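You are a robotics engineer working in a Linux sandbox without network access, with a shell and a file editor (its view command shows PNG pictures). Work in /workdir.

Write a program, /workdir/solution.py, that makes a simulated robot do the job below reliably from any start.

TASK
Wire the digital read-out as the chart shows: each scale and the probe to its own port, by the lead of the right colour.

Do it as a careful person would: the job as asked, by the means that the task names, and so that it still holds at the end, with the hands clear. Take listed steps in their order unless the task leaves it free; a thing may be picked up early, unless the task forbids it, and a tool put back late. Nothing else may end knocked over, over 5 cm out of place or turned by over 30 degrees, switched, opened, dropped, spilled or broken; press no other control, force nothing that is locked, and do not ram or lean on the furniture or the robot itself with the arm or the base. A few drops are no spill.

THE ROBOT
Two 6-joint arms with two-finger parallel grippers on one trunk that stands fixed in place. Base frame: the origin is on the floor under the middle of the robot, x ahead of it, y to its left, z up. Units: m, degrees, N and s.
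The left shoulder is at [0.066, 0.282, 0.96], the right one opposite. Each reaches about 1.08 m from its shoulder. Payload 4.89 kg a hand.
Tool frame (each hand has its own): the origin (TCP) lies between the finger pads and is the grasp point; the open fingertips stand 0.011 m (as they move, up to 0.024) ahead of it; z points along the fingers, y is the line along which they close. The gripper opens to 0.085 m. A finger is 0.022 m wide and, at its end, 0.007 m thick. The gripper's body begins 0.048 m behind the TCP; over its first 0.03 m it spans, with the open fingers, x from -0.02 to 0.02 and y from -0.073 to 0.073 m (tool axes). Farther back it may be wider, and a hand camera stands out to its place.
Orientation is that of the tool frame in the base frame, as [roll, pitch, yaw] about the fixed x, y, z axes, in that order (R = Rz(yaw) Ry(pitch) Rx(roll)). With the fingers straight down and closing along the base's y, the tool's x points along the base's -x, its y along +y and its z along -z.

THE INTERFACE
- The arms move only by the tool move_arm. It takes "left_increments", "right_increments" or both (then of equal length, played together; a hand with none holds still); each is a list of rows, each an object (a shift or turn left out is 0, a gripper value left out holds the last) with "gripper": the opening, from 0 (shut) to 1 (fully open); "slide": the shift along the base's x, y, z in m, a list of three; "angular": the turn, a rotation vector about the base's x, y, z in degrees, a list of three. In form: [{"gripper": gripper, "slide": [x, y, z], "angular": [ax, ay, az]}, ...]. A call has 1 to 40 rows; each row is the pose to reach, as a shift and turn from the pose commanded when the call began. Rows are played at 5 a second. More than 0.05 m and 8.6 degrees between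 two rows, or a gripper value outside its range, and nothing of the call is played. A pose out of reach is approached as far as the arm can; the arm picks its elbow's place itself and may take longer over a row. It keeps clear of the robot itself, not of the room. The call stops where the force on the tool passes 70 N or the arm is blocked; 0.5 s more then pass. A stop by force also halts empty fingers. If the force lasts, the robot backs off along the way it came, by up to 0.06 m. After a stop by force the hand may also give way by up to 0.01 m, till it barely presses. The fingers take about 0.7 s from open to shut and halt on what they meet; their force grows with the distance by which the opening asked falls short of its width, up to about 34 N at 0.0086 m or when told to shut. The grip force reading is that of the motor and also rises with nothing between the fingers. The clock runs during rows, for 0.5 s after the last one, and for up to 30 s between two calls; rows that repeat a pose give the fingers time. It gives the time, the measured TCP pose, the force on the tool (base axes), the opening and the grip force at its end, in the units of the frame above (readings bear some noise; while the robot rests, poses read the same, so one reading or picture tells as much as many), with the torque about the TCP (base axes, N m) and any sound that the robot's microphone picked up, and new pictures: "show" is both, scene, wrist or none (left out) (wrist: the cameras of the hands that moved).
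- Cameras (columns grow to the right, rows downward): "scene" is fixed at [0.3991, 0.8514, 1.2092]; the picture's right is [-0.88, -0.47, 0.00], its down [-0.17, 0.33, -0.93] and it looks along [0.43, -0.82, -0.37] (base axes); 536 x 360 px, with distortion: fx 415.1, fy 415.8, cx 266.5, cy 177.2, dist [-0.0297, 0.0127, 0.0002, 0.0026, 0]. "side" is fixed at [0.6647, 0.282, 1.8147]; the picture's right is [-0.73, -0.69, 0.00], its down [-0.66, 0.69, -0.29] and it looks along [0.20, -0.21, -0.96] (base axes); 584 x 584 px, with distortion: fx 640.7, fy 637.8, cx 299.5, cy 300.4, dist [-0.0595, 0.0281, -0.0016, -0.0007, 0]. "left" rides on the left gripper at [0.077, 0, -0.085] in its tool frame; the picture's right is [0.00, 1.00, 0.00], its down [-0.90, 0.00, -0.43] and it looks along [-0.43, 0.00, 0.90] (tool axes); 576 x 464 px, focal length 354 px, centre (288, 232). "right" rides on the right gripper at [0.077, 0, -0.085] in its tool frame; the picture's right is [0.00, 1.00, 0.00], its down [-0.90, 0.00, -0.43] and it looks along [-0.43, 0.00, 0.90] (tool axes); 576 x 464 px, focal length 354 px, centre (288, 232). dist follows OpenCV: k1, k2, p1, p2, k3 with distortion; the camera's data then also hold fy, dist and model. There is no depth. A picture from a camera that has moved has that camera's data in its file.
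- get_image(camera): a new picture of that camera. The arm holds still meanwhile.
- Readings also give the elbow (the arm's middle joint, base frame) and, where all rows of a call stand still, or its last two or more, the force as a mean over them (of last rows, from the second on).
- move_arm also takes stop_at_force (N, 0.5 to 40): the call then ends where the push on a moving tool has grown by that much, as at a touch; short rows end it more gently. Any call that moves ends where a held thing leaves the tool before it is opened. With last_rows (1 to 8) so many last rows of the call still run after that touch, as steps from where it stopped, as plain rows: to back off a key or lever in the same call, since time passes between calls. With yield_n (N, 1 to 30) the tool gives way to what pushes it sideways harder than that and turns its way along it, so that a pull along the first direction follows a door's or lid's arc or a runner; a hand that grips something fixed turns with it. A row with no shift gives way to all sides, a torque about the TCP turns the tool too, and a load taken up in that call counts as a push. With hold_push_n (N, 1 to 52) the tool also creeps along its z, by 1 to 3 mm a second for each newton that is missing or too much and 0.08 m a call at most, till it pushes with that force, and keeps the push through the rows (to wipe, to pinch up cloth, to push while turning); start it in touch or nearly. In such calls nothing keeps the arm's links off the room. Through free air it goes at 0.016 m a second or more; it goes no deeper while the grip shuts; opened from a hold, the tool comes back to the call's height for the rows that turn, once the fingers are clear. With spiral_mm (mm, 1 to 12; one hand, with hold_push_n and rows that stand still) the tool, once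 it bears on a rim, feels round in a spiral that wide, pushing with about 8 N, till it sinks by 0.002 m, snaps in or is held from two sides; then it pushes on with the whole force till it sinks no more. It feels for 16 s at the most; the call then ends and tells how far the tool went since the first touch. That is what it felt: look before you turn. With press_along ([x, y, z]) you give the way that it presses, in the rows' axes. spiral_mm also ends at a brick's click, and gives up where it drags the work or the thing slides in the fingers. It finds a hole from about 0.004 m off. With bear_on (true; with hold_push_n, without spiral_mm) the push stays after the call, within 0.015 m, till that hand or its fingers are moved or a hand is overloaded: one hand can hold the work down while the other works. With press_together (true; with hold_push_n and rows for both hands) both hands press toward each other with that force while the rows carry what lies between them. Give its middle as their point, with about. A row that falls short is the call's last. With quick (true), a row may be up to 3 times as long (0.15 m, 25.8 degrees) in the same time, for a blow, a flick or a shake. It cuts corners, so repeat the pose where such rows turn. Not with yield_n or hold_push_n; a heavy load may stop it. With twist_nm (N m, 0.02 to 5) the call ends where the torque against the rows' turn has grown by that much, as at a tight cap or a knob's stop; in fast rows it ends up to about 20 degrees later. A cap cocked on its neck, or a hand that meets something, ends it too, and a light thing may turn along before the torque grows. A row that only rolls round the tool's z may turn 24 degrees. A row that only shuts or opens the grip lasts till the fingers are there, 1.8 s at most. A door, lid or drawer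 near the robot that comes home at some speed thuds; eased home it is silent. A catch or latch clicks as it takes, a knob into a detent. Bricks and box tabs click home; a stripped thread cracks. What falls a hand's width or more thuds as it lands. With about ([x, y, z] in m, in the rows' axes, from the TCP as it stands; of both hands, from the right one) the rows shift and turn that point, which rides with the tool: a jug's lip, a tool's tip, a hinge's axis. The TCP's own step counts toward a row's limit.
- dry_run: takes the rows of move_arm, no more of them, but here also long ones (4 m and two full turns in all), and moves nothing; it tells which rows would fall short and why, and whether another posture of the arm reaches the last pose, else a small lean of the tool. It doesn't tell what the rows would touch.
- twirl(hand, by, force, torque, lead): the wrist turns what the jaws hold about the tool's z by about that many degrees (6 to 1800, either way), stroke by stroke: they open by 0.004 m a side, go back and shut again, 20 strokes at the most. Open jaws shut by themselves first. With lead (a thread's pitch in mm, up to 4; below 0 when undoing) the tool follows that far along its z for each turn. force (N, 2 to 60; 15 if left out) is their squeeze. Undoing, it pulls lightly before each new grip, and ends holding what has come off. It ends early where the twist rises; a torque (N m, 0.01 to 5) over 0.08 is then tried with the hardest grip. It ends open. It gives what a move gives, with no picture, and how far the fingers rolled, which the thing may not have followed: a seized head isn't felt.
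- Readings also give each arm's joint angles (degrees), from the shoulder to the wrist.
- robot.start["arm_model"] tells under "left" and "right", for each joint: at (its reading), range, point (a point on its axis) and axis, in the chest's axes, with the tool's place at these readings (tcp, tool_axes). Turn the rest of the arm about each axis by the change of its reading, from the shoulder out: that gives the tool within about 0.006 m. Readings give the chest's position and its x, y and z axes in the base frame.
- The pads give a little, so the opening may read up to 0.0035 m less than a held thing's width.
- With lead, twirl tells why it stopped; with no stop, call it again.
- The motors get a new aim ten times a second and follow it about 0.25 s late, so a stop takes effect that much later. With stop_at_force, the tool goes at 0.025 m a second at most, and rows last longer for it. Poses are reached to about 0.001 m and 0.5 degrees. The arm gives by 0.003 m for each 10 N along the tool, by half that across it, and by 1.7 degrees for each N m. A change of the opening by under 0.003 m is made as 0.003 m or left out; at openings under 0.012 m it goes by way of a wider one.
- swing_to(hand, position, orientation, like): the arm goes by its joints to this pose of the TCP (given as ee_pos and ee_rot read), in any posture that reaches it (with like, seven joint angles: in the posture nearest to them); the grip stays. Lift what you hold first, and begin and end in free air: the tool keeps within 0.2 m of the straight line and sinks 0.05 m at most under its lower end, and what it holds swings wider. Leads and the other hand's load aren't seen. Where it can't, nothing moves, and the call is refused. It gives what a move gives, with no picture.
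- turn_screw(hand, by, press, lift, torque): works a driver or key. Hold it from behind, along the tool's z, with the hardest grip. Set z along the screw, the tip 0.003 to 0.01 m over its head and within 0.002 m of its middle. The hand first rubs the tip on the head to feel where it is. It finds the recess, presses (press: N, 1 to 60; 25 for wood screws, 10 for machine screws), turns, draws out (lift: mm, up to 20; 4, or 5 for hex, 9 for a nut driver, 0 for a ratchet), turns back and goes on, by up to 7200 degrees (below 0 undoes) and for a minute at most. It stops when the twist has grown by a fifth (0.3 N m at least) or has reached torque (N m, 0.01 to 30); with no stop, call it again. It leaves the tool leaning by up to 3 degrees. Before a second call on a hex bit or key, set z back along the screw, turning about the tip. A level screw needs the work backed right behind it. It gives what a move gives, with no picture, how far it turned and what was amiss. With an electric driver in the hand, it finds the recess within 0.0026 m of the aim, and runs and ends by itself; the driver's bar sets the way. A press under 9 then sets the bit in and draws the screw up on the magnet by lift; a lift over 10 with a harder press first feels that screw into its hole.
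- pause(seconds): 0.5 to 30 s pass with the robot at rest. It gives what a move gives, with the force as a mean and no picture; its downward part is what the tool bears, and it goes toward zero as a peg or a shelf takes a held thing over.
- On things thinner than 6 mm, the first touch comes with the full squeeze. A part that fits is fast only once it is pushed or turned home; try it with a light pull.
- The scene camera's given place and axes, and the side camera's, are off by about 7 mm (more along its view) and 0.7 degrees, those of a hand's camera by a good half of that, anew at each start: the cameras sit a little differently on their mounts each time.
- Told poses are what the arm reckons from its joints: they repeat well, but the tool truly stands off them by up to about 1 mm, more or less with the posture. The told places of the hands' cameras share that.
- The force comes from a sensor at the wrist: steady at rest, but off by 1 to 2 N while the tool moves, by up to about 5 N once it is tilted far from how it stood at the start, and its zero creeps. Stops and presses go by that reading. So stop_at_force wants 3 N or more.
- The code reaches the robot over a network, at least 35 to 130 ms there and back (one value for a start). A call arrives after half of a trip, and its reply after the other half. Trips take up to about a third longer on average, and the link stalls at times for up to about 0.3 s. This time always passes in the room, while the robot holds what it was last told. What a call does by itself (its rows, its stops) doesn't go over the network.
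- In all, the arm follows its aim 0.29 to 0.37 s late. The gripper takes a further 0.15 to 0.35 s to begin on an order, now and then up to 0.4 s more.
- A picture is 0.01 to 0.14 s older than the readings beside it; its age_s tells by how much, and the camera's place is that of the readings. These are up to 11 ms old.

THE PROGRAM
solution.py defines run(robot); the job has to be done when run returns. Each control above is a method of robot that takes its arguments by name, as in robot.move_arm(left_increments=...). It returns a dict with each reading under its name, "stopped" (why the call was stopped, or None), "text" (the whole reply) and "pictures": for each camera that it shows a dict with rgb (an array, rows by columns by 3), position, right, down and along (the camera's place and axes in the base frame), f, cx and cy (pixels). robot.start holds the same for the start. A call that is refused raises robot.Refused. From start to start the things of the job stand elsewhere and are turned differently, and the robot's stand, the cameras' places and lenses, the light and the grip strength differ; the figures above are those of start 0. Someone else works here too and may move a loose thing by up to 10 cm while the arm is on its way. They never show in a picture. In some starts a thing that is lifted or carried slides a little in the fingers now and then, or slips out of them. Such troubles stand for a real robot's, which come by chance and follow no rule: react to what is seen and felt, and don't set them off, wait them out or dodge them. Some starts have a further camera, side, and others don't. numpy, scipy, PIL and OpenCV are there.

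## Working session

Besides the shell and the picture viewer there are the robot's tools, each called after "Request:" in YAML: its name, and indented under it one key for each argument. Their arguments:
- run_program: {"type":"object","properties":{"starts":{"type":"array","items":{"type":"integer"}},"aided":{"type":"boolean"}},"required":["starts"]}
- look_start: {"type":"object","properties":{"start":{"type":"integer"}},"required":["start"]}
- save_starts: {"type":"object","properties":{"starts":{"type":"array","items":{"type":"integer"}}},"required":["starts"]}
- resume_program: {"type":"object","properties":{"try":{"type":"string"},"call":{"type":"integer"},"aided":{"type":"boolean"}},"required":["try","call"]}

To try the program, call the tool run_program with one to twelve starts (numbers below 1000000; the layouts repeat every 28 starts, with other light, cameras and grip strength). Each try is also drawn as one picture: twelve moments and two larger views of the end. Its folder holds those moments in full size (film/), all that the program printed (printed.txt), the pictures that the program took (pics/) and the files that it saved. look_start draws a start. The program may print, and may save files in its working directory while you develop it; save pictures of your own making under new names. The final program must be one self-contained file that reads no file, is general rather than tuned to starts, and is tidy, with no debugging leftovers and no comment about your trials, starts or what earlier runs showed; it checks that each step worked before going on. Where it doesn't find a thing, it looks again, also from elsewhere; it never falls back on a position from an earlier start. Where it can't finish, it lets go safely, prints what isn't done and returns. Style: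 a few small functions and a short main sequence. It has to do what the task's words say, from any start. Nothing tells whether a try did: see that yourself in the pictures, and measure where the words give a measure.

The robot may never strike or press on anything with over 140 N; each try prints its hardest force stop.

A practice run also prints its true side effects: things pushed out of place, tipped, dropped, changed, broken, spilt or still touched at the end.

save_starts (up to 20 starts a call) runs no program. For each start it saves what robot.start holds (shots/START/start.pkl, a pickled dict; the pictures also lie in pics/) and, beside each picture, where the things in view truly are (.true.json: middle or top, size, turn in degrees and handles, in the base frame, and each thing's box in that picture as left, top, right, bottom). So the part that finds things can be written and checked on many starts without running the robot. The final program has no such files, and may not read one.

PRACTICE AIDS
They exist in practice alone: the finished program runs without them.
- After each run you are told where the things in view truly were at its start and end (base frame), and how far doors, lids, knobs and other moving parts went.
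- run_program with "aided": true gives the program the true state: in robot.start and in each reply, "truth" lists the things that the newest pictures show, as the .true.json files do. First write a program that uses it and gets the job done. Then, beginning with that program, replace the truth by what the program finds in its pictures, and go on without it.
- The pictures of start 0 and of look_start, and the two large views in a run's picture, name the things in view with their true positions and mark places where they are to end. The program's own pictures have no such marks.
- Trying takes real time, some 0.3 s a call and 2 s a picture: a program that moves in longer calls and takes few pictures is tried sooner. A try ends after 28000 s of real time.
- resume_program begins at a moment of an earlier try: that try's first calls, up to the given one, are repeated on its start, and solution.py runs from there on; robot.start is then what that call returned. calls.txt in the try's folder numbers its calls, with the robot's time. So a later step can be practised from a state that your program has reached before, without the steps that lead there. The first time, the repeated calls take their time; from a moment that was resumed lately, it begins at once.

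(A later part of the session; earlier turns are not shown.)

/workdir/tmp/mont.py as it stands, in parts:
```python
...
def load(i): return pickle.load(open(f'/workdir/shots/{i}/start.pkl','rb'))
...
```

View /workdir/tmp/a.png

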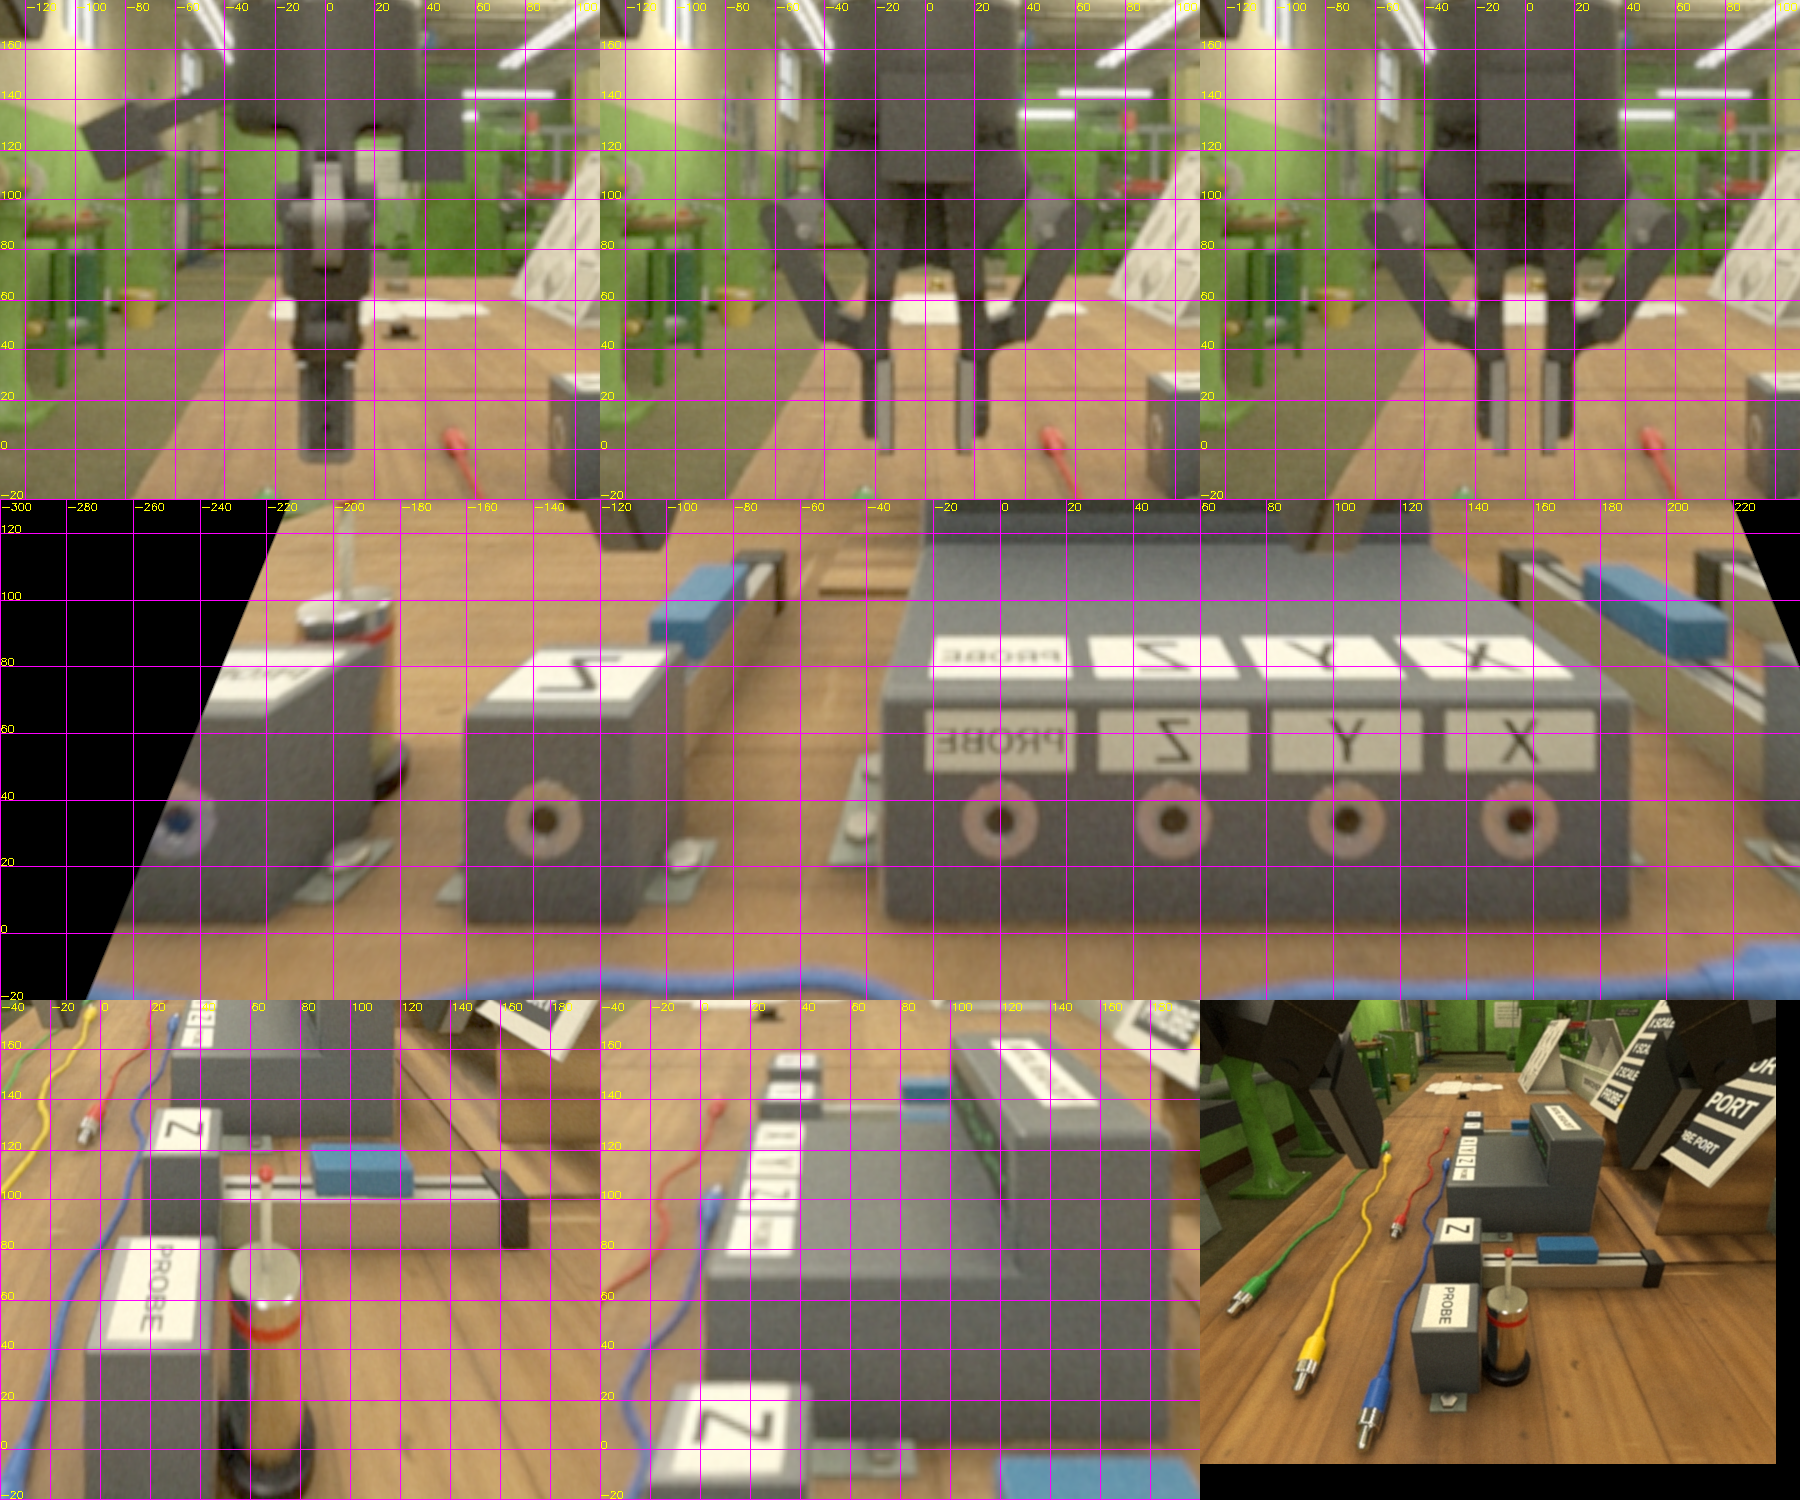

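```bash
cd /workdir; mkdir -p dev; cat > dev/main.py <<'E'
"""Wire the digital read-out: each device to its own port, by the lead that the chart names.

A pose is [x, y, z, yaw, lean, roll] of a hand whose fingers point down at lean = roll = 0.
A plug is given by the middle of its coloured body and by its axis, which points to the pin.
"""
from collections import Counter, namedtuple
from itertools import product
import pickle, time  #DBG

import cv2
import numpy as np
from scipy.optimize import least_squares, minimize
from scipy.spatial.transform import Rotation
np.set_printoptions(precision=4, suppress=True, linewidth=200)  #DBG
LOG = []  #DBG

X, Y, Z = np.eye(3)
rad = np.radians

NAMES = ['X scale', 'Y scale', 'X port', 'Y port', 'Z port', 'probe port', 'Z scale', 'probe']  # left to right
CHART_ROWS = [(0, 2), (1, 3), (6, 4), (7, 5)]  # device and port of each row, from the top
COLOURS = {'red': (3, 15, 0.55), 'green': (120, 40, 0.35), 'blue': (220, 22, 0.3), 'yellow': (52, 11, 0.62)}
WOOD = np.array([0.62, 0.45, 0.24])

RING, HOLE, SOCKET_HEIGHT = 0.0112, 0.0046, 0.034
PLUG_RADIUS, CORD_RADIUS = 0.008, 0.0025
PLUG_TIP, PLUG_TAIL, SEATED = 0.0335, 0.027, 0.020  # from the body's middle to tip, tail and socket
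CORD_REACH = 0.44
FINGERTIP, OPEN, OPEN_PLUG, OPEN_CORD = 0.024, 0.085, 0.025, 0.014
LEAN, CARRY = rad(15), 0.085

Plug = namedtuple('Plug', 'colour pos axis')
Grasp = namedtuple('Grasp', 'hand pose opening')


class GiveUp(Exception):
    pass


# ---------------------------------------------------------------- geometry

def heading(yaw, pitch=0.0):
    return np.array([np.cos(yaw) * np.cos(pitch), np.sin(yaw) * np.cos(pitch), np.sin(pitch)])


def bearing(v):
    return np.arctan2(v[1], v[0])


def wrap(angle):
    return (angle + np.pi) % (2 * np.pi) - np.pi


def unit(v):
    return v / np.linalg.norm(v)


def grid(origin, u, us, v, vs):
    return origin + us[None, :, None] * u + vs[:, None, None] * v


def attitude(pose):
    return Rotation.from_euler('yxz', [np.pi - pose[4], pose[5], pose[3]])


def shifted(pose, by):
    return np.r_[pose[:3] + by, pose[3:]]


def blur(image, sigma):
    return cv2.GaussianBlur(np.asarray(image, np.float32), (0, 0), sigma)


# ---------------------------------------------------------------- pictures and hands

class View:
    """A hand camera's picture, with the camera's place corrected by the measured mount error."""

    def __init__(self, picture, mount):
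        self.picture = picture  #DBG
        self.mount = mount  #DBG
        self.rgb = np.asarray(picture['rgb'], np.float32)
        self.f, self.centre = picture['f'], np.array([picture['cx'], picture['cy']]) - 0.5
        self.told_eye = np.array(picture['position'])
        self.told_axes = Rotation.from_matrix(np.column_stack([picture[k] for k in ('right', 'down', 'along')]))
        self.remount(mount)
        self.shade = np.log(blur(self.rgb, 0.7).max(2) + 20)
        self.masks = lead_masks(self.rgb)

    def remount(self, mount):
        self.eye = self.told_eye + self.told_axes.apply(mount[:3])
        self.axes = (self.told_axes * Rotation.from_rotvec(mount[3:])).as_matrix()

    def pixel(self, points):
        q = (points - self.eye) @ self.axes
        return self.centre + self.f * q[..., :2] / np.maximum(q[..., 2:], 1e-6)

    def on_plane(self, pixels, point, normal):
        rays = np.insert((pixels - self.centre) / self.f, 2, 1, axis=-1) @ self.axes.T
        return self.eye + rays * ((point - self.eye) @ normal / (rays @ normal))[..., None]

    def sample(self, image, points):
        return cv2.remap(image, self.pixel(points).astype(np.float32), None, cv2.INTER_LINEAR)

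    def sees(self, points):
        """Whether points lie in the picture and clear of the open fingers."""
        u, v = np.moveaxis(self.pixel(points) - self.centre, -1, 0)
        return (abs(u) < self.centre[0] - 8) & (v > 8 - self.centre[1]) & ((v < 35) | (abs(u) < 100) & (v < 200))


class Hand:
    def __init__(self, robot, name):
        self.robot, self.name, self.side = robot, name, 1 if name == 'left' else -1
        self.base = np.add(robot.start['chest position'], robot.start['arm_model'][name]['point'][0])
        self.mount, self.sockets, self.aim = np.zeros(6), None, np.zeros(6)
        self.read(robot.start, 1.0)

    def read(self, reply, trust):
        """Take in a reply; the estimate of the commanded pose moves toward the measured one by `trust`."""
        lean, roll, yaw = Rotation.from_euler('xyz', reply[self.name + '_ee_rot'], degrees=True).as_euler('yxz')
        self.pose = np.r_[reply[self.name + '_ee_pos'], self.aim[3] + wrap(yaw - self.aim[3]), wrap(np.pi - lean), roll]
        self.width = reply[self.name + '_width']
        off = self.pose - self.aim
        self.aim = self.aim + off * (trust if np.linalg.norm(off[:3]) < 0.003 else 1.0)
        self.reply = reply  #DBG

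    def move(self, pose=None, opening=None, step=0.04, rest=1, **options):
        """Go straight to a pose; tells whether the hand got there without a stop."""
        start = self.aim
        way = np.zeros(6) if pose is None else pose - start
        count = min(40 - rest, 1 + int(max(np.linalg.norm(way[:3]) / step, np.linalg.norm(way[3:]) / rad(7.5))))
        rows = []
        for part in np.minimum(np.arange(1, count + rest + 1) / count, 1):
            turn = attitude(start + part * way) * attitude(start).inv()
            rows.append({'slide': (part * way[:3]).tolist(), 'angular': turn.as_rotvec(degrees=True).tolist()})
            if opening is not None:
                rows[-1]['gripper'] = opening / OPEN
        reply = self.robot.move_arm(**{self.name + '_increments': rows}, **options)
        self.aim = start + way
        self.read(reply, 1.0 if reply['stopped'] or 'hold_push_n' in options else 0.2)
        if reply['stopped'] or np.linalg.norm(self.pose[:3] - start[:3] - way[:3]) > 0.003: print('   ~', self.name, start + way, self.pose, reply[self.name + '_force'], str(reply['stopped'])[:110])  #DBG
        return not reply['stopped'] and np.linalg.norm(self.pose[:3] - start[:3] - way[:3]) < 0.004

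    def grip(self, opening):
        self.move(opening=opening, rest=3)

    def look(self, pose=None, opening=None):
        if pose is not None:
            self.move(pose, opening, rest=2)
        return View(self.robot.get_image(camera=self.name)['pictures'][self.name], self.mount)

    def park(self):
        self.move(np.r_[0.55, 0.42 * self.side, 1.08, 0, 0, 0], OPEN)

    def strain(self, pose):
        """How far a pose takes the arm toward full stretch or the wrist's stop; under 1 is comfortable."""
        wrist = pose[:3] - attitude(pose).apply(0.242 * Z) - self.base
        out = np.sqrt(max(wrist[0] ** 2 + wrist[1] ** 2 - 0.133 ** 2, 0)) - 0.1
        twist = pose[3] - bearing(wrist) - self.side * rad(10)
        return max(np.hypot(out, wrist[2]) / 0.795, abs(twist) / rad(160))


# ---------------------------------------------------------------- sockets and chart

def ring_scores(view, points):
    """How much each point of an upright 1 mm grid looks like the middle of a socket."""
    r = 0.001 * np.hypot(*np.mgrid[-13:14, -13:14])
    ring = blur(np.where(r < HOLE, -0.4, r < RING), 0.7)
    scores = cv2.matchTemplate(view.sample(view.shade, points), ring, cv2.TM_CCOEFF_NORMED)
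    return np.pad(scores, 13) * view.sees(points)


def find_rings(view):
    peaks, rings = [], []
    for ahead in np.arange(0.2, 0.5, 0.006):
        points = grid(view.eye + ahead * X, Y, np.arange(-0.35, 0.35, 0.001), Z, np.arange(-0.3, -0.08, 0.001))
        scores = ring_scores(view, points)
        tops = (scores > 0.8) & (scores == cv2.dilate(scores, np.ones((9, 9))))
        peaks += zip(scores[tops], points[tops])
    for score, point in sorted(peaks, key=lambda peak: -peak[0]):
        if all(np.linalg.norm(view.pixel(point) - view.pixel(other)) > 12 for _, other in rings):
            rings.append((score, point))
    return rings


def ring_outline(view, centre, yaw):
    """Pixels on the outer edge of the socket ring near `centre`, or None."""
    left, span = heading(yaw + np.pi / 2), np.arange(-0.03, 0.0301, 0.001)
    grids = [grid(centre + d * unit(centre - view.eye), left, span, Z, span) for d in np.arange(-0.02, 0.021, 0.005)]
    scores = np.array([ring_scores(view, points) for points in grids])
    if scores.max() < 0.8:
        return None
    centre = np.reshape(grids, (-1, 3))[scores.argmax()]
    angles, radii = np.linspace(0, 2 * np.pi, 48, endpoint=False), np.arange(0.008, 0.014, 0.0001)
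    spokes = np.outer(np.cos(angles), left) + np.outer(np.sin(angles), Z)
    points = centre + spokes[:, None] * radii[:, None]
    if not view.sees(points).all():
        return None
    profiles = cv2.GaussianBlur(view.sample(view.rgb, points).max(2), (0, 0), 3, sigmaY=0.01)
    drop = -np.gradient(profiles, axis=1)
    weights = np.maximum(drop - 0.6 * drop.max(1, keepdims=True), 0) + 1e-9
    return view.pixel(centre + spokes * (weights @ radii / weights.sum(1))[:, None])


def adjust(views, sockets, yaw):
    """Fit the camera's mount error and the sockets' places to the ring outlines in all views."""
    seen = [(view, k, ring_outline(view, socket, yaw))
            for view in views for k, socket in enumerate(sockets) if view.sees(socket)]
    seen = [item for item in seen if item[2] is not None]

    def misfit(values):
        places = values[6:].reshape(-1, 3)
        terms = [values[:3] / 0.01, values[3:6] / 0.02, (places - sockets).ravel() / 0.05]
        for view in views:
            view.remount(values[:6])
        for view, k, outline in seen:
            radii = np.linalg.norm(view.on_plane(outline, places[k], heading(yaw)) - places[k], axis=1)
            terms.append((radii - RING) * view.f / np.linalg.norm(places[k] - view.eye))
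        return np.concatenate(terms)

    fit = least_squares(misfit, np.r_[np.zeros(6), sockets.ravel()], loss='soft_l1', f_scale=0.4, x_scale=0.001)
    misfit(fit.x)
    return fit.x[:6], fit.x[6:].reshape(-1, 3), np.bincount([k for _, k, _ in seen], minlength=len(sockets))


def row_yaw(sockets):
    return -np.arctan(np.polyfit(sockets[:, 1], sockets[:, 0], 1)[0])


def find_sockets(hands):
    """Rough places of the eight sockets, from left to right."""
    rings = []
    for x, ys in ((0.66, (0.30, 0.08)), (0.62, (0.42, 0.19)), (0.70, (0.25, 0.02))):
        for hand in hands:
            for y in ys:
                rings += find_rings(hand.look(np.r_[x, y * hand.side, 0.93, 0, rad(35), 0], OPEN))
            hand.park()
        level, sockets = np.median([point[2] for _, point in rings] or [0]), []
        for _, point in sorted(rings, key=lambda ring: -ring[0]):
            if abs(point[2] - level) < 0.025 and all(abs(point[1] - other[1]) > 0.032 for other in sockets):
                sockets.append(point)
        if len(sockets) == len(NAMES):
            return np.array(sorted(sockets, key=lambda point: -point[1]))
    raise GiveUp('the eight sockets were not found')


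def calibrate(hand, sockets):
    """Look at the sockets on this hand's side from several angles, to measure them and the camera's mount."""
    own, yaw, views = np.arange(8)[::hand.side], row_yaw(sockets), []
    for extra in (0.0, 0.02, -0.015):
        for k, turn, lean in ((0, 0, 25), (1, -45, 20), (1, 0, -5), (1, 45, 20), (2, 0, 25), (4, 0, 30)):
            pose = np.r_[sockets[own[k]] + (0.08 + extra) * Z, yaw + hand.side * rad(turn), rad(lean), 0]
            pose = shifted(pose, -(0.085 if lean > 0 else 0.05) * heading(pose[3]))
            while hand.strain(pose) > 1:
                pose = shifted(pose, 0.01 * hand.side * Y - 0.003 * X)
            views.append(hand.look(pose))
        for _ in range(2):
            hand.mount, sockets, counts = adjust(views, sockets, yaw)
            yaw = row_yaw(sockets[counts > 1]) if (counts > 1).sum() > 2 else yaw
        print(hand.name, 'mount', hand.mount, counts, 'yaw %.2f' % np.degrees(yaw), ' | '.join('%.1f %.1f %.1f' % tuple(s * 1000) for s in sockets))  #DBG
        if (counts[own[:4]] > 1).all() and counts.sum() >= 16:
            hand.sockets, hand.knows = sockets, counts > 1
            return hand.park()
    raise GiveUp('the sockets could not be measured')


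def read_chart(hand, bench):
    """The colours of the chart's lines, from the top row down."""
    for back, aside, lean in ((0.12, 0.06, 62), (0.08, 0.12, 58), (0.18, 0.02, 66)):
        place = bench.origin - back * bench.ahead + aside * hand.side * bench.left + 0.25 * Z
        view = hand.look(np.r_[place, bench.yaw, rad(lean), 0], OPEN)
        LOG.append(('chart', view.picture))  #DBG
        paper = view.rgb.min(2) > 0.45 * np.percentile(view.rgb.min(2), 98)
        lines = {}
        for colour, mask in view.masks.items():
            count, labels, boxes, centres = cv2.connectedComponentsWithStats(np.uint8(mask > 0.5))
            for k in range(1, count):
                line = np.uint8(labels == k)
                border = cv2.dilate(line, np.ones((9, 1))) > cv2.dilate(line, np.ones((3, 1)))
                if boxes[k, 2] > max(45, 4 * boxes[k, 3]) and paper[border].mean() > 0.7:
                    lines.setdefault(colour, []).append(centres[k, 1])
        print('chart', lines)  #DBG
        if [len(rows) for rows in lines.values()] == [1] * len(CHART_ROWS):
            hand.move(np.r_[place, bench.yaw, 0, 0])
            return sorted(lines, key=lines.get, reverse=True)  # this camera sees the chart upside down
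    raise GiveUp('the chart could not be read')


# ---------------------------------------------------------------- leads and plugs in pictures

def lead_masks(rgb):
    """A soft mask for each lead colour, and for the bench's wood, which also sets the white balance."""
    rgb = blur(rgb, 0.6) / 255
    hue, sat, val = cv2.split(cv2.cvtColor(rgb, cv2.COLOR_RGB2HSV))
    wood = (abs(hue - 32) < 10) & (sat > 0.45) & (val > 0.25)
    if wood.mean() > 0.03:
        rgb = rgb * np.float32(WOOD / np.median(rgb[wood], axis=0))
    hue, sat, val = cv2.split(cv2.cvtColor(rgb, cv2.COLOR_RGB2HSV))
    return {colour: blur((abs((hue - mid + 180) % 360 - 180) < spread) & (sat > least) & (val > 0.13), 0.7)
            for colour, (mid, spread, least) in COLOURS.items()}


def plug_pattern():
    """Points on and round a plug (along, across, toward the eye), weighted + on its colour and - off it."""
    along, across = np.meshgrid(np.arange(-0.0355, 0.021, 0.001), np.arange(-0.0115, 0.012, 0.001))
    radius = np.interp(along, [-0.028, -0.027, -0.015, -0.011], [CORD_RADIUS, 0.0033, 0.0047, PLUG_RADIUS])
    coloured = (abs(across) < radius) & (along < 0.011)
    points = np.dstack([along, across, np.sqrt(np.maximum(radius ** 2 - across ** 2, 0))])
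    return points, np.where(coloured, 1 / coloured.sum(), -1 / (~coloured).sum())


PLUG_POINTS, PLUG_WEIGHTS = plug_pattern()


def plug_score(view, plug):
    across = unit(np.cross(view.eye - plug.pos, plug.axis))
    points = plug.pos + PLUG_POINTS @ np.array([plug.axis, across, np.cross(plug.axis, across)])
    return float((view.sample(view.masks[plug.colour], points) * PLUG_WEIGHTS).sum())


def fit_plug(views, plug, free):
    """Best fit of a plug near a guess; `free` picks from shifts along, across, up, and yaw and pitch."""
    yaw, pitch = bearing(plug.axis), np.arcsin(plug.axis[2])

    def moved(values):
        d = np.zeros(5)
        d[free] = values
        shift = d[0] * heading(yaw) + d[1] * heading(yaw + np.pi / 2) + d[2] * Z
        return Plug(plug.colour, plug.pos + shift, heading(yaw + 40 * d[3], pitch + 40 * d[4]))

    simplex = 0.002 * np.vstack([np.zeros(len(free)), np.eye(len(free))])
    fit = minimize(lambda values: -np.mean([plug_score(view, moved(values)) for view in views]), simplex[0],
                   method='Nelder-Mead', options={'initial_simplex': simplex, 'xatol': 5e-5, 'fatol': 1e-3})
    return -fit.fun, moved(fit.x)


def find_plugs(view, colour, bench):
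    """Plugs of a colour that lie on the bench, as (score, plug), the best first."""
    points = bench.points + PLUG_RADIUS * Z
    thick = blur(view.sample(view.masks[colour], points) * bench.front, 5)
    found = []
    for spot in points[(thick > 0.52) & (thick == cv2.dilate(thick, np.ones((21, 21))))]:
        if view.sees(spot):
            guess = max((Plug(colour, spot, heading(yaw)) for yaw in rad(np.arange(0, 360, 10))),
                        key=lambda plug: plug_score(view, plug))
            fits = [fit_plug([view], guess._replace(axis=way * guess.axis), [0, 1, 3]) for way in (1, -1)]
            found.append(max(fits, key=lambda fit: fit[0]))
    return sorted((fit for fit in found if fit[0] > 0.5), key=lambda fit: -fit[0])


def trace_cord(view, plug, level):
    """Points 5 mm apart along the cord behind a plug, with the cord's direction there."""
    point, yaw = plug.pos - PLUG_TAIL * plug.axis, bearing(-plug.axis)
    point, path = np.r_[point[:2], level + 0.004], []
    turns, ahead = rad(np.arange(-40, 41, 2.5)), np.arange(0.004, 0.026, 0.001)
    mask = blur(view.masks[plug.colour], 1.5)
    while len(path) < 50 and view.sees(point):
        ways = np.array([heading(yaw + turn) for turn in turns])
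        cover = view.sample(mask, point + ways[:, None] * ahead[:, None]) @ (1 / ahead) / (1 / ahead).sum()
        if cover.max() < 0.15:
            break
        weights = np.maximum(cover - 0.8 * cover.max(), 0)
        yaw += weights @ turns / weights.sum()
        point = point + 0.005 * heading(yaw)
        path.append(point)
    return [(mid, unit(before - after)) for before, mid, after in zip(path, path[2:], path[4:])]


# ---------------------------------------------------------------- the bench and the room for the fingers

class Bench:
    """A 1 mm map of the bench: the boxes behind the sockets, and the leads as last seen."""

    def __init__(self, sockets):
        self.sockets, self.yaw = sockets, row_yaw(sockets)
        self.ahead, self.left = heading(self.yaw), heading(self.yaw + np.pi / 2)
        self.origin = sockets.mean(0) - SOCKET_HEIGHT * Z
        self.level = self.origin[2]
        xs, ys = np.arange(-0.32, 0.25, 0.001), np.arange(-0.7, 0.7, 0.001)
        self.points = grid(self.origin, self.ahead, xs, self.left, ys)
        x, y = np.meshgrid(xs, ys)
        self.front = x < 0.05
        self.boxes = np.zeros(x.shape, np.float32)
        for name, place in zip(NAMES, (sockets - self.origin) @ self.left):
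            blocks = ([(0, 0.19, 0.036, 0.072), (0.03, 0.12, 0.055, 0.01), (0.12, 0.19, 0.036, 0.13)] if 'port' in name
                      else [(0, 0.047, 0.025, 0.067), (0.012, 0.036, 0.04, 0.01), (0.047, 0.18, 0.016, 0.05)])
            for near, far, half, top in blocks + [(0.047, 0.085, 0.018, 0.115)] * (name == 'probe'):
                block = (x > near - 0.003) & (x < far + 0.003) & (abs(y - place) < half + 0.003)
                self.boxes[block] = np.maximum(self.boxes[block], top + 0.003)
        self.leads = {colour: np.zeros(x.shape, bool) for colour in COLOURS}
        self.loose, self.seated = [], {}

    def cells(self, points):
        d = (points - self.points[0, 0]) / 0.001
        return tuple(np.clip(np.rint(d @ way).astype(int), 0, size - 1)
                     for way, size in zip((self.left, self.ahead), self.boxes.shape))

    def note(self, view):
        points = self.points + 0.004 * Z
        seen = view.sees(points) & self.front
        for colour, mask in view.masks.items():
            self.leads[colour][seen] = view.sample(mask, points)[seen] > 0.6

    def seat(self, colour, socket):
        return Plug(colour, socket - SEATED * self.ahead, self.ahead)

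    def heights(self, plug):
        """Heights of all that stands in the way of handling a plug."""
        heights = self.boxes.copy()
        for colour, lead in self.leads.items():
            if colour != plug.colour:
                heights[lead] = np.maximum(heights[lead], 0.006)
        for other in self.loose + list(self.seated.values()):
            if other.colour != plug.colour or np.linalg.norm(other.pos - plug.pos) > 0.03:
                cells = self.cells(grid(other.pos, other.axis, np.arange(-0.018, PLUG_TIP, 0.0007),
                                        np.cross(Z, other.axis), np.arange(-0.008, 0.0081, 0.0007)))
                heights[cells] = np.maximum(heights[cells], other.pos[2] + PLUG_RADIUS - self.level)
        return heights

    def grasp_pose(self, point, yaw, lean):
        """The pose that has a point between the pads, with the fingertips just off the bench."""
        pose = np.r_[point, yaw, lean, 0]
        along = attitude(pose).apply(Z)
        deeper = (self.level + 0.0008 + 0.011 * np.sin(lean) - point[2]) / along[2]
        return shifted(pose, (deeper - FINGERTIP) * along)

    def has_room(self, heights, pose, opening, margin=0.001):
        points = pose[:3] + attitude(pose).apply(hand_outline(opening / 2 + margin, margin))
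        return (heights[self.cells(points)] <= np.maximum(points[:, 2] - self.level, 0)).all()


def hand_outline(half_gap, margin, cache={}):
    """Points on the underside of a gripper and its camera (tool axes), with the gap between the tips."""
    if (half_gap, margin) not in cache:
        slabs = [(0.0, -0.0115, 0.0115, half_gap + 0.007, 0.002), (0.0065, -0.0115, 0.0115, half_gap + 0.013, 0.003),
                 (0.042, -0.015, 0.015, half_gap + 0.032, 0.006), (0.055, -0.018, 0.018, half_gap + 0.039, 0.006),
                 (0.066, -0.019, 0.019, half_gap + 0.045, 0.006), (0.08, -0.019, 0.019, 0.067, 0.008),
                 (0.106, -0.056, 0.1, 0.03, 0.01)]
        cache[half_gap, margin] = np.array([
            (x, y, FINGERTIP - up) for up, x0, x1, half, step in slabs
            for x in np.linspace(x0 - margin, x1 + margin, 2 + int((x1 - x0) / step))
            for y in np.linspace(-half, half, 2 + int(2 * half / step))])
    return cache[half_gap, margin]


def survey(hands, bench, wiring):
    """Look over the bench with both hands; note the leads, the seated plugs and the loose ones."""
    views = []
    for hand in hands:
        place = bench.origin - 0.14 * bench.ahead + 0.24 * hand.side * bench.left + 0.34 * Z
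        views.append(hand.look(np.r_[place, bench.yaw, 0, 0], OPEN))
        bench.note(views[-1])
    bench.seated, bench.loose = {}, []
    for k, colour in wiring.items():
        score, plug = fit_plug([views[k >= 4]], bench.seat(colour, bench.sockets[k]), [0])
        if score > 0.5 and np.linalg.norm(plug.pos - bench.sockets[k]) < PLUG_TIP:
            bench.seated[k] = plug
    for colour in COLOURS:
        seated = [plug for plug in bench.seated.values() if plug.colour == colour]
        known = [view.on_plane(view.pixel(plug.pos), bench.origin + PLUG_RADIUS * Z, Z)
                 for plug in seated for view in views]
        plugs = []
        for score, plug in sorted((fit for view in views for fit in find_plugs(view, colour, bench)), key=lambda fit: -fit[0]):
            if all(np.linalg.norm(plug.pos - place) > 0.016 for place in known):
                plugs.append(plug)
                known.append(plug.pos)
        bench.loose += plugs[:2 - len(seated)]
    LOG.append(('survey', [(v.picture, v.mount) for v in views], bench.sockets))  #DBG
    print('survey: seated', {k: round(float((bench.sockets[k] - p.pos) @ bench.ahead * 1000), 1) for k, p in bench.seated.items()}, 'loose', ' '.join('%s(%.0f,%.0f,%.0f)' % (p.colour[0], *(1000 * (p.pos - bench.origin))[:2], np.degrees(bearing(p.axis))) for p in bench.loose))  #DBG
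    return views
E
cat > tmp/t2.py <<'E'
import sys; sys.path.insert(0,'/workdir/dev')
from main import *
import json
err=[]; t0=time.time(); miss=0; fp=[]
for i in range(28):
    s=pickle.load(open(f'/workdir/shots/{i}/start.pkl','rb'))
    T=[t for t in json.load(open(f'/workdir/shots/{i}/pics/000_side.true.json'))['things'] if 'plug' in t['name']]
    socks=np.array([[0.893 if i in (0,4,18,25) else 0.843,y,0.774] for y in (.325,.215,.078,.026,-.026,-.078,-.215,-.325)])
    b=Bench(socks)
    for h in ('left','right'):
        v=View(s['pictures'][h],np.zeros(6))
        for c in COLOURS:
            f=find_plugs(v,c,b); used=set()
            for t in T:
                if c not in t['name'] or not v.sees(np.array(t['centre'])): continue
                d=[np.linalg.norm(p.pos+0.0075*p.axis-t['centre']) for _,p in f]
                if not d or min(d)>0.02: print('miss',i,h,c,t['centre'],v.pixel(np.array(t['centre'])).round()); continue
                k=int(np.argmin(d)); used.add(k); err.append((f[k][0],d[k]))
                if f[k][0]<0.65 or d[k]>0.013: print('weak',i,h,c,round(f[k][0],2),round(d[k],4),v.pixel(np.array(t['centre'])).round())
            for k,(sc,p) in enumerate(f):
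                if k not in used: print('false',i,h,c,round(sc,2),p.pos,v.pixel(p.pos).round())
err=np.array(err); print(len(err),np.percentile(err,[0,5,50,95,100],axis=0),time.time()-t0)
E
python3 tmp/t2.py | head -60
```

```text
false 0 left red 0.83 [0.8592 0.4552 0.748 ] [382. 360.]
false 0 left green 0.56 [0.5773 0.4731 0.748 ] [424. 186.]
miss 0 left yellow [0.757, 0.305, 0.748] [285. 307.]
false 0 right green 0.64 [0.572  0.1215 0.748 ] [564. 138.]
false 2 left green 0.72 [0.5661 0.3313 0.748 ] [392. 112.]
false 2 right yellow 0.77 [0.7296 0.1035 0.748 ] [562. 203.]
false 3 left green 0.56 [0.5646 0.3706 0.748 ] [434. 161.]
false 3 left green 0.55 [0.5384 0.3327 0.748 ] [407. 140.]
false 4 left green 0.6 [0.5882 0.2989 0.748 ] [369. 143.]
miss 4 left yellow [0.758, 0.092, 0.748] [197. 274.]
weak 4 right yellow 0.64 0.0065 [252. 324.]
false 5 left green 0.63 [0.5261 0.3599 0.748 ] [387. 143.]
false 5 right green 0.58 [0.5286 0.0968 0.748 ] [500. 127.]
false 6 left green 0.72 [ 0.5344 -0.1576  0.748 ] [ 16. 132.]
false 6 left green 0.69 [0.5342 0.302  0.748 ] [420. 131.]
false 6 left green 0.65 [0.5578 0.3549 0.748 ] [463. 152.]
miss 6 left yellow [0.744, 0.072, 0.753] [230. 288.]
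false 6 right green 0.51 [ 0.5697 -0.3816  0.748 ] [161. 122.]
weak 6 right yellow 0.56 0.0103 [478. 241.]
weak 6 right yellow 0.56 0.0037 [149. 240.]
false 7 left green 0.65 [0.5277 0.3043 0.748 ] [408. 130.]
false 7 left green 0.61 [ 0.535 -0.144  0.748] [ 18. 136.]
false 7 left green 0.53 [ 0.5275 -0.0969  0.748 ] [ 57. 129.]
false 8 left green 0.83 [ 0.685  -0.1709  0.748 ] [ 11. 255.]
false 8 left green 0.72 [0.517  0.3393 0.748 ] [385. 135.]
miss 8 right green [0.687, -0.179, 0.748] [384. 268.]
false 9 right yellow 0.55 [ 0.5663 -0.1907  0.748 ] [306. 164.]
false 9 right yellow 0.5 [ 0.5427 -0.2176  0.748 ] [286. 146.]
false 10 left green 0.61 [0.5437 0.3958 0.748 ] [397. 130.]
false 10 right green 0.61 [0.5264 0.1104 0.748 ] [521. 125.]
false 10 right yellow 0.55 [ 0.5648 -0.1546  0.748 ] [278. 160.]
false 11 right yellow 0.51 [ 0.5359 -0.2241  0.748 ] [273. 149.]
false 12 right green 0.84 [0.6452 0.1157 0.748 ] [564. 245.]
false 12 right green 0.57 [ 0.5552 -0.4972  0.748 ] [119. 184.]
false 13 left green 0.83 [0.7952 0.4123 0.748 ] [386. 309.]
false 13 left green 0.7 [0.5327 0.384  0.748 ] [388. 131.]
false 13 right green 0.72 [0.574  0.1083 0.748 ] [531. 107.]
false 13 right blue 0.78 [0.7876 0.2212 0.748 ] [564. 256.]
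false 15 left green 0.83 [ 0.6797 -0.2128  0.748 ] [ 11. 235.]
false 15 left green 0.63 [0.5416 0.3211 0.748 ] [384. 140.]
false 15 left yellow 0.58 [0.5516 0.0425 0.748 ] [172. 148.]
false 15 right green 0.55 [ 0.5277 -0.4195  0.748 ] [141. 152.]
false 16 left green 0.72 [0.5418 0.3878 0.748 ] [382. 125.]
false 16 left green 0.54 [ 0.5385 -0.0504  0.748 ] [ 46. 122.]
false 17 left green 0.54 [ 0.5622 -0.0457  0.748 ] [ 20. 110.]
false 17 right green 0.57 [ 0.5645 -0.413   0.748 ] [112. 185.]
false 18 right green 0.53 [0.5608 0.2239 0.748 ] [544. 137.]
false 18 right green 0.53 [0.5693 0.2171 0.748 ] [537. 144.]
false 18 right yellow 0.57 [0.7272 0.3067 0.748 ] [564. 248.]
false 19 left red 0.84 [ 0.7494 -0.3143  0.748 ] [ 11. 261.]
false 19 left green 0.58 [0.5394 0.2403 0.748 ] [385. 120.]
false 19 left yellow 0.53 [ 0.6833 -0.1202  0.748 ] [128. 221.]
false 19 left yellow 0.52 [ 0.6889 -0.2934  0.748 ] [ 11. 225.]
false 19 right green 0.56 [ 0.5805 -0.0787  0.748 ] [539.  99.]
false 20 left green 0.58 [0.5245 0.2989 0.748 ] [404. 127.]
false 20 right green 0.67 [0.5665 0.0316 0.748 ] [562. 111.]
false 21 left green 0.71 [0.5529 0.336  0.748 ] [388. 114.]
false 21 left yellow 0.5 [ 0.747  -0.1543  0.748 ] [ 12. 263.]
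false 23 left red 0.84 [ 0.7265 -0.0827  0.748 ] [ 11. 255.]
false 23 left green 0.62 [0.5398 0.4523 0.748 ] [385. 126.]
```

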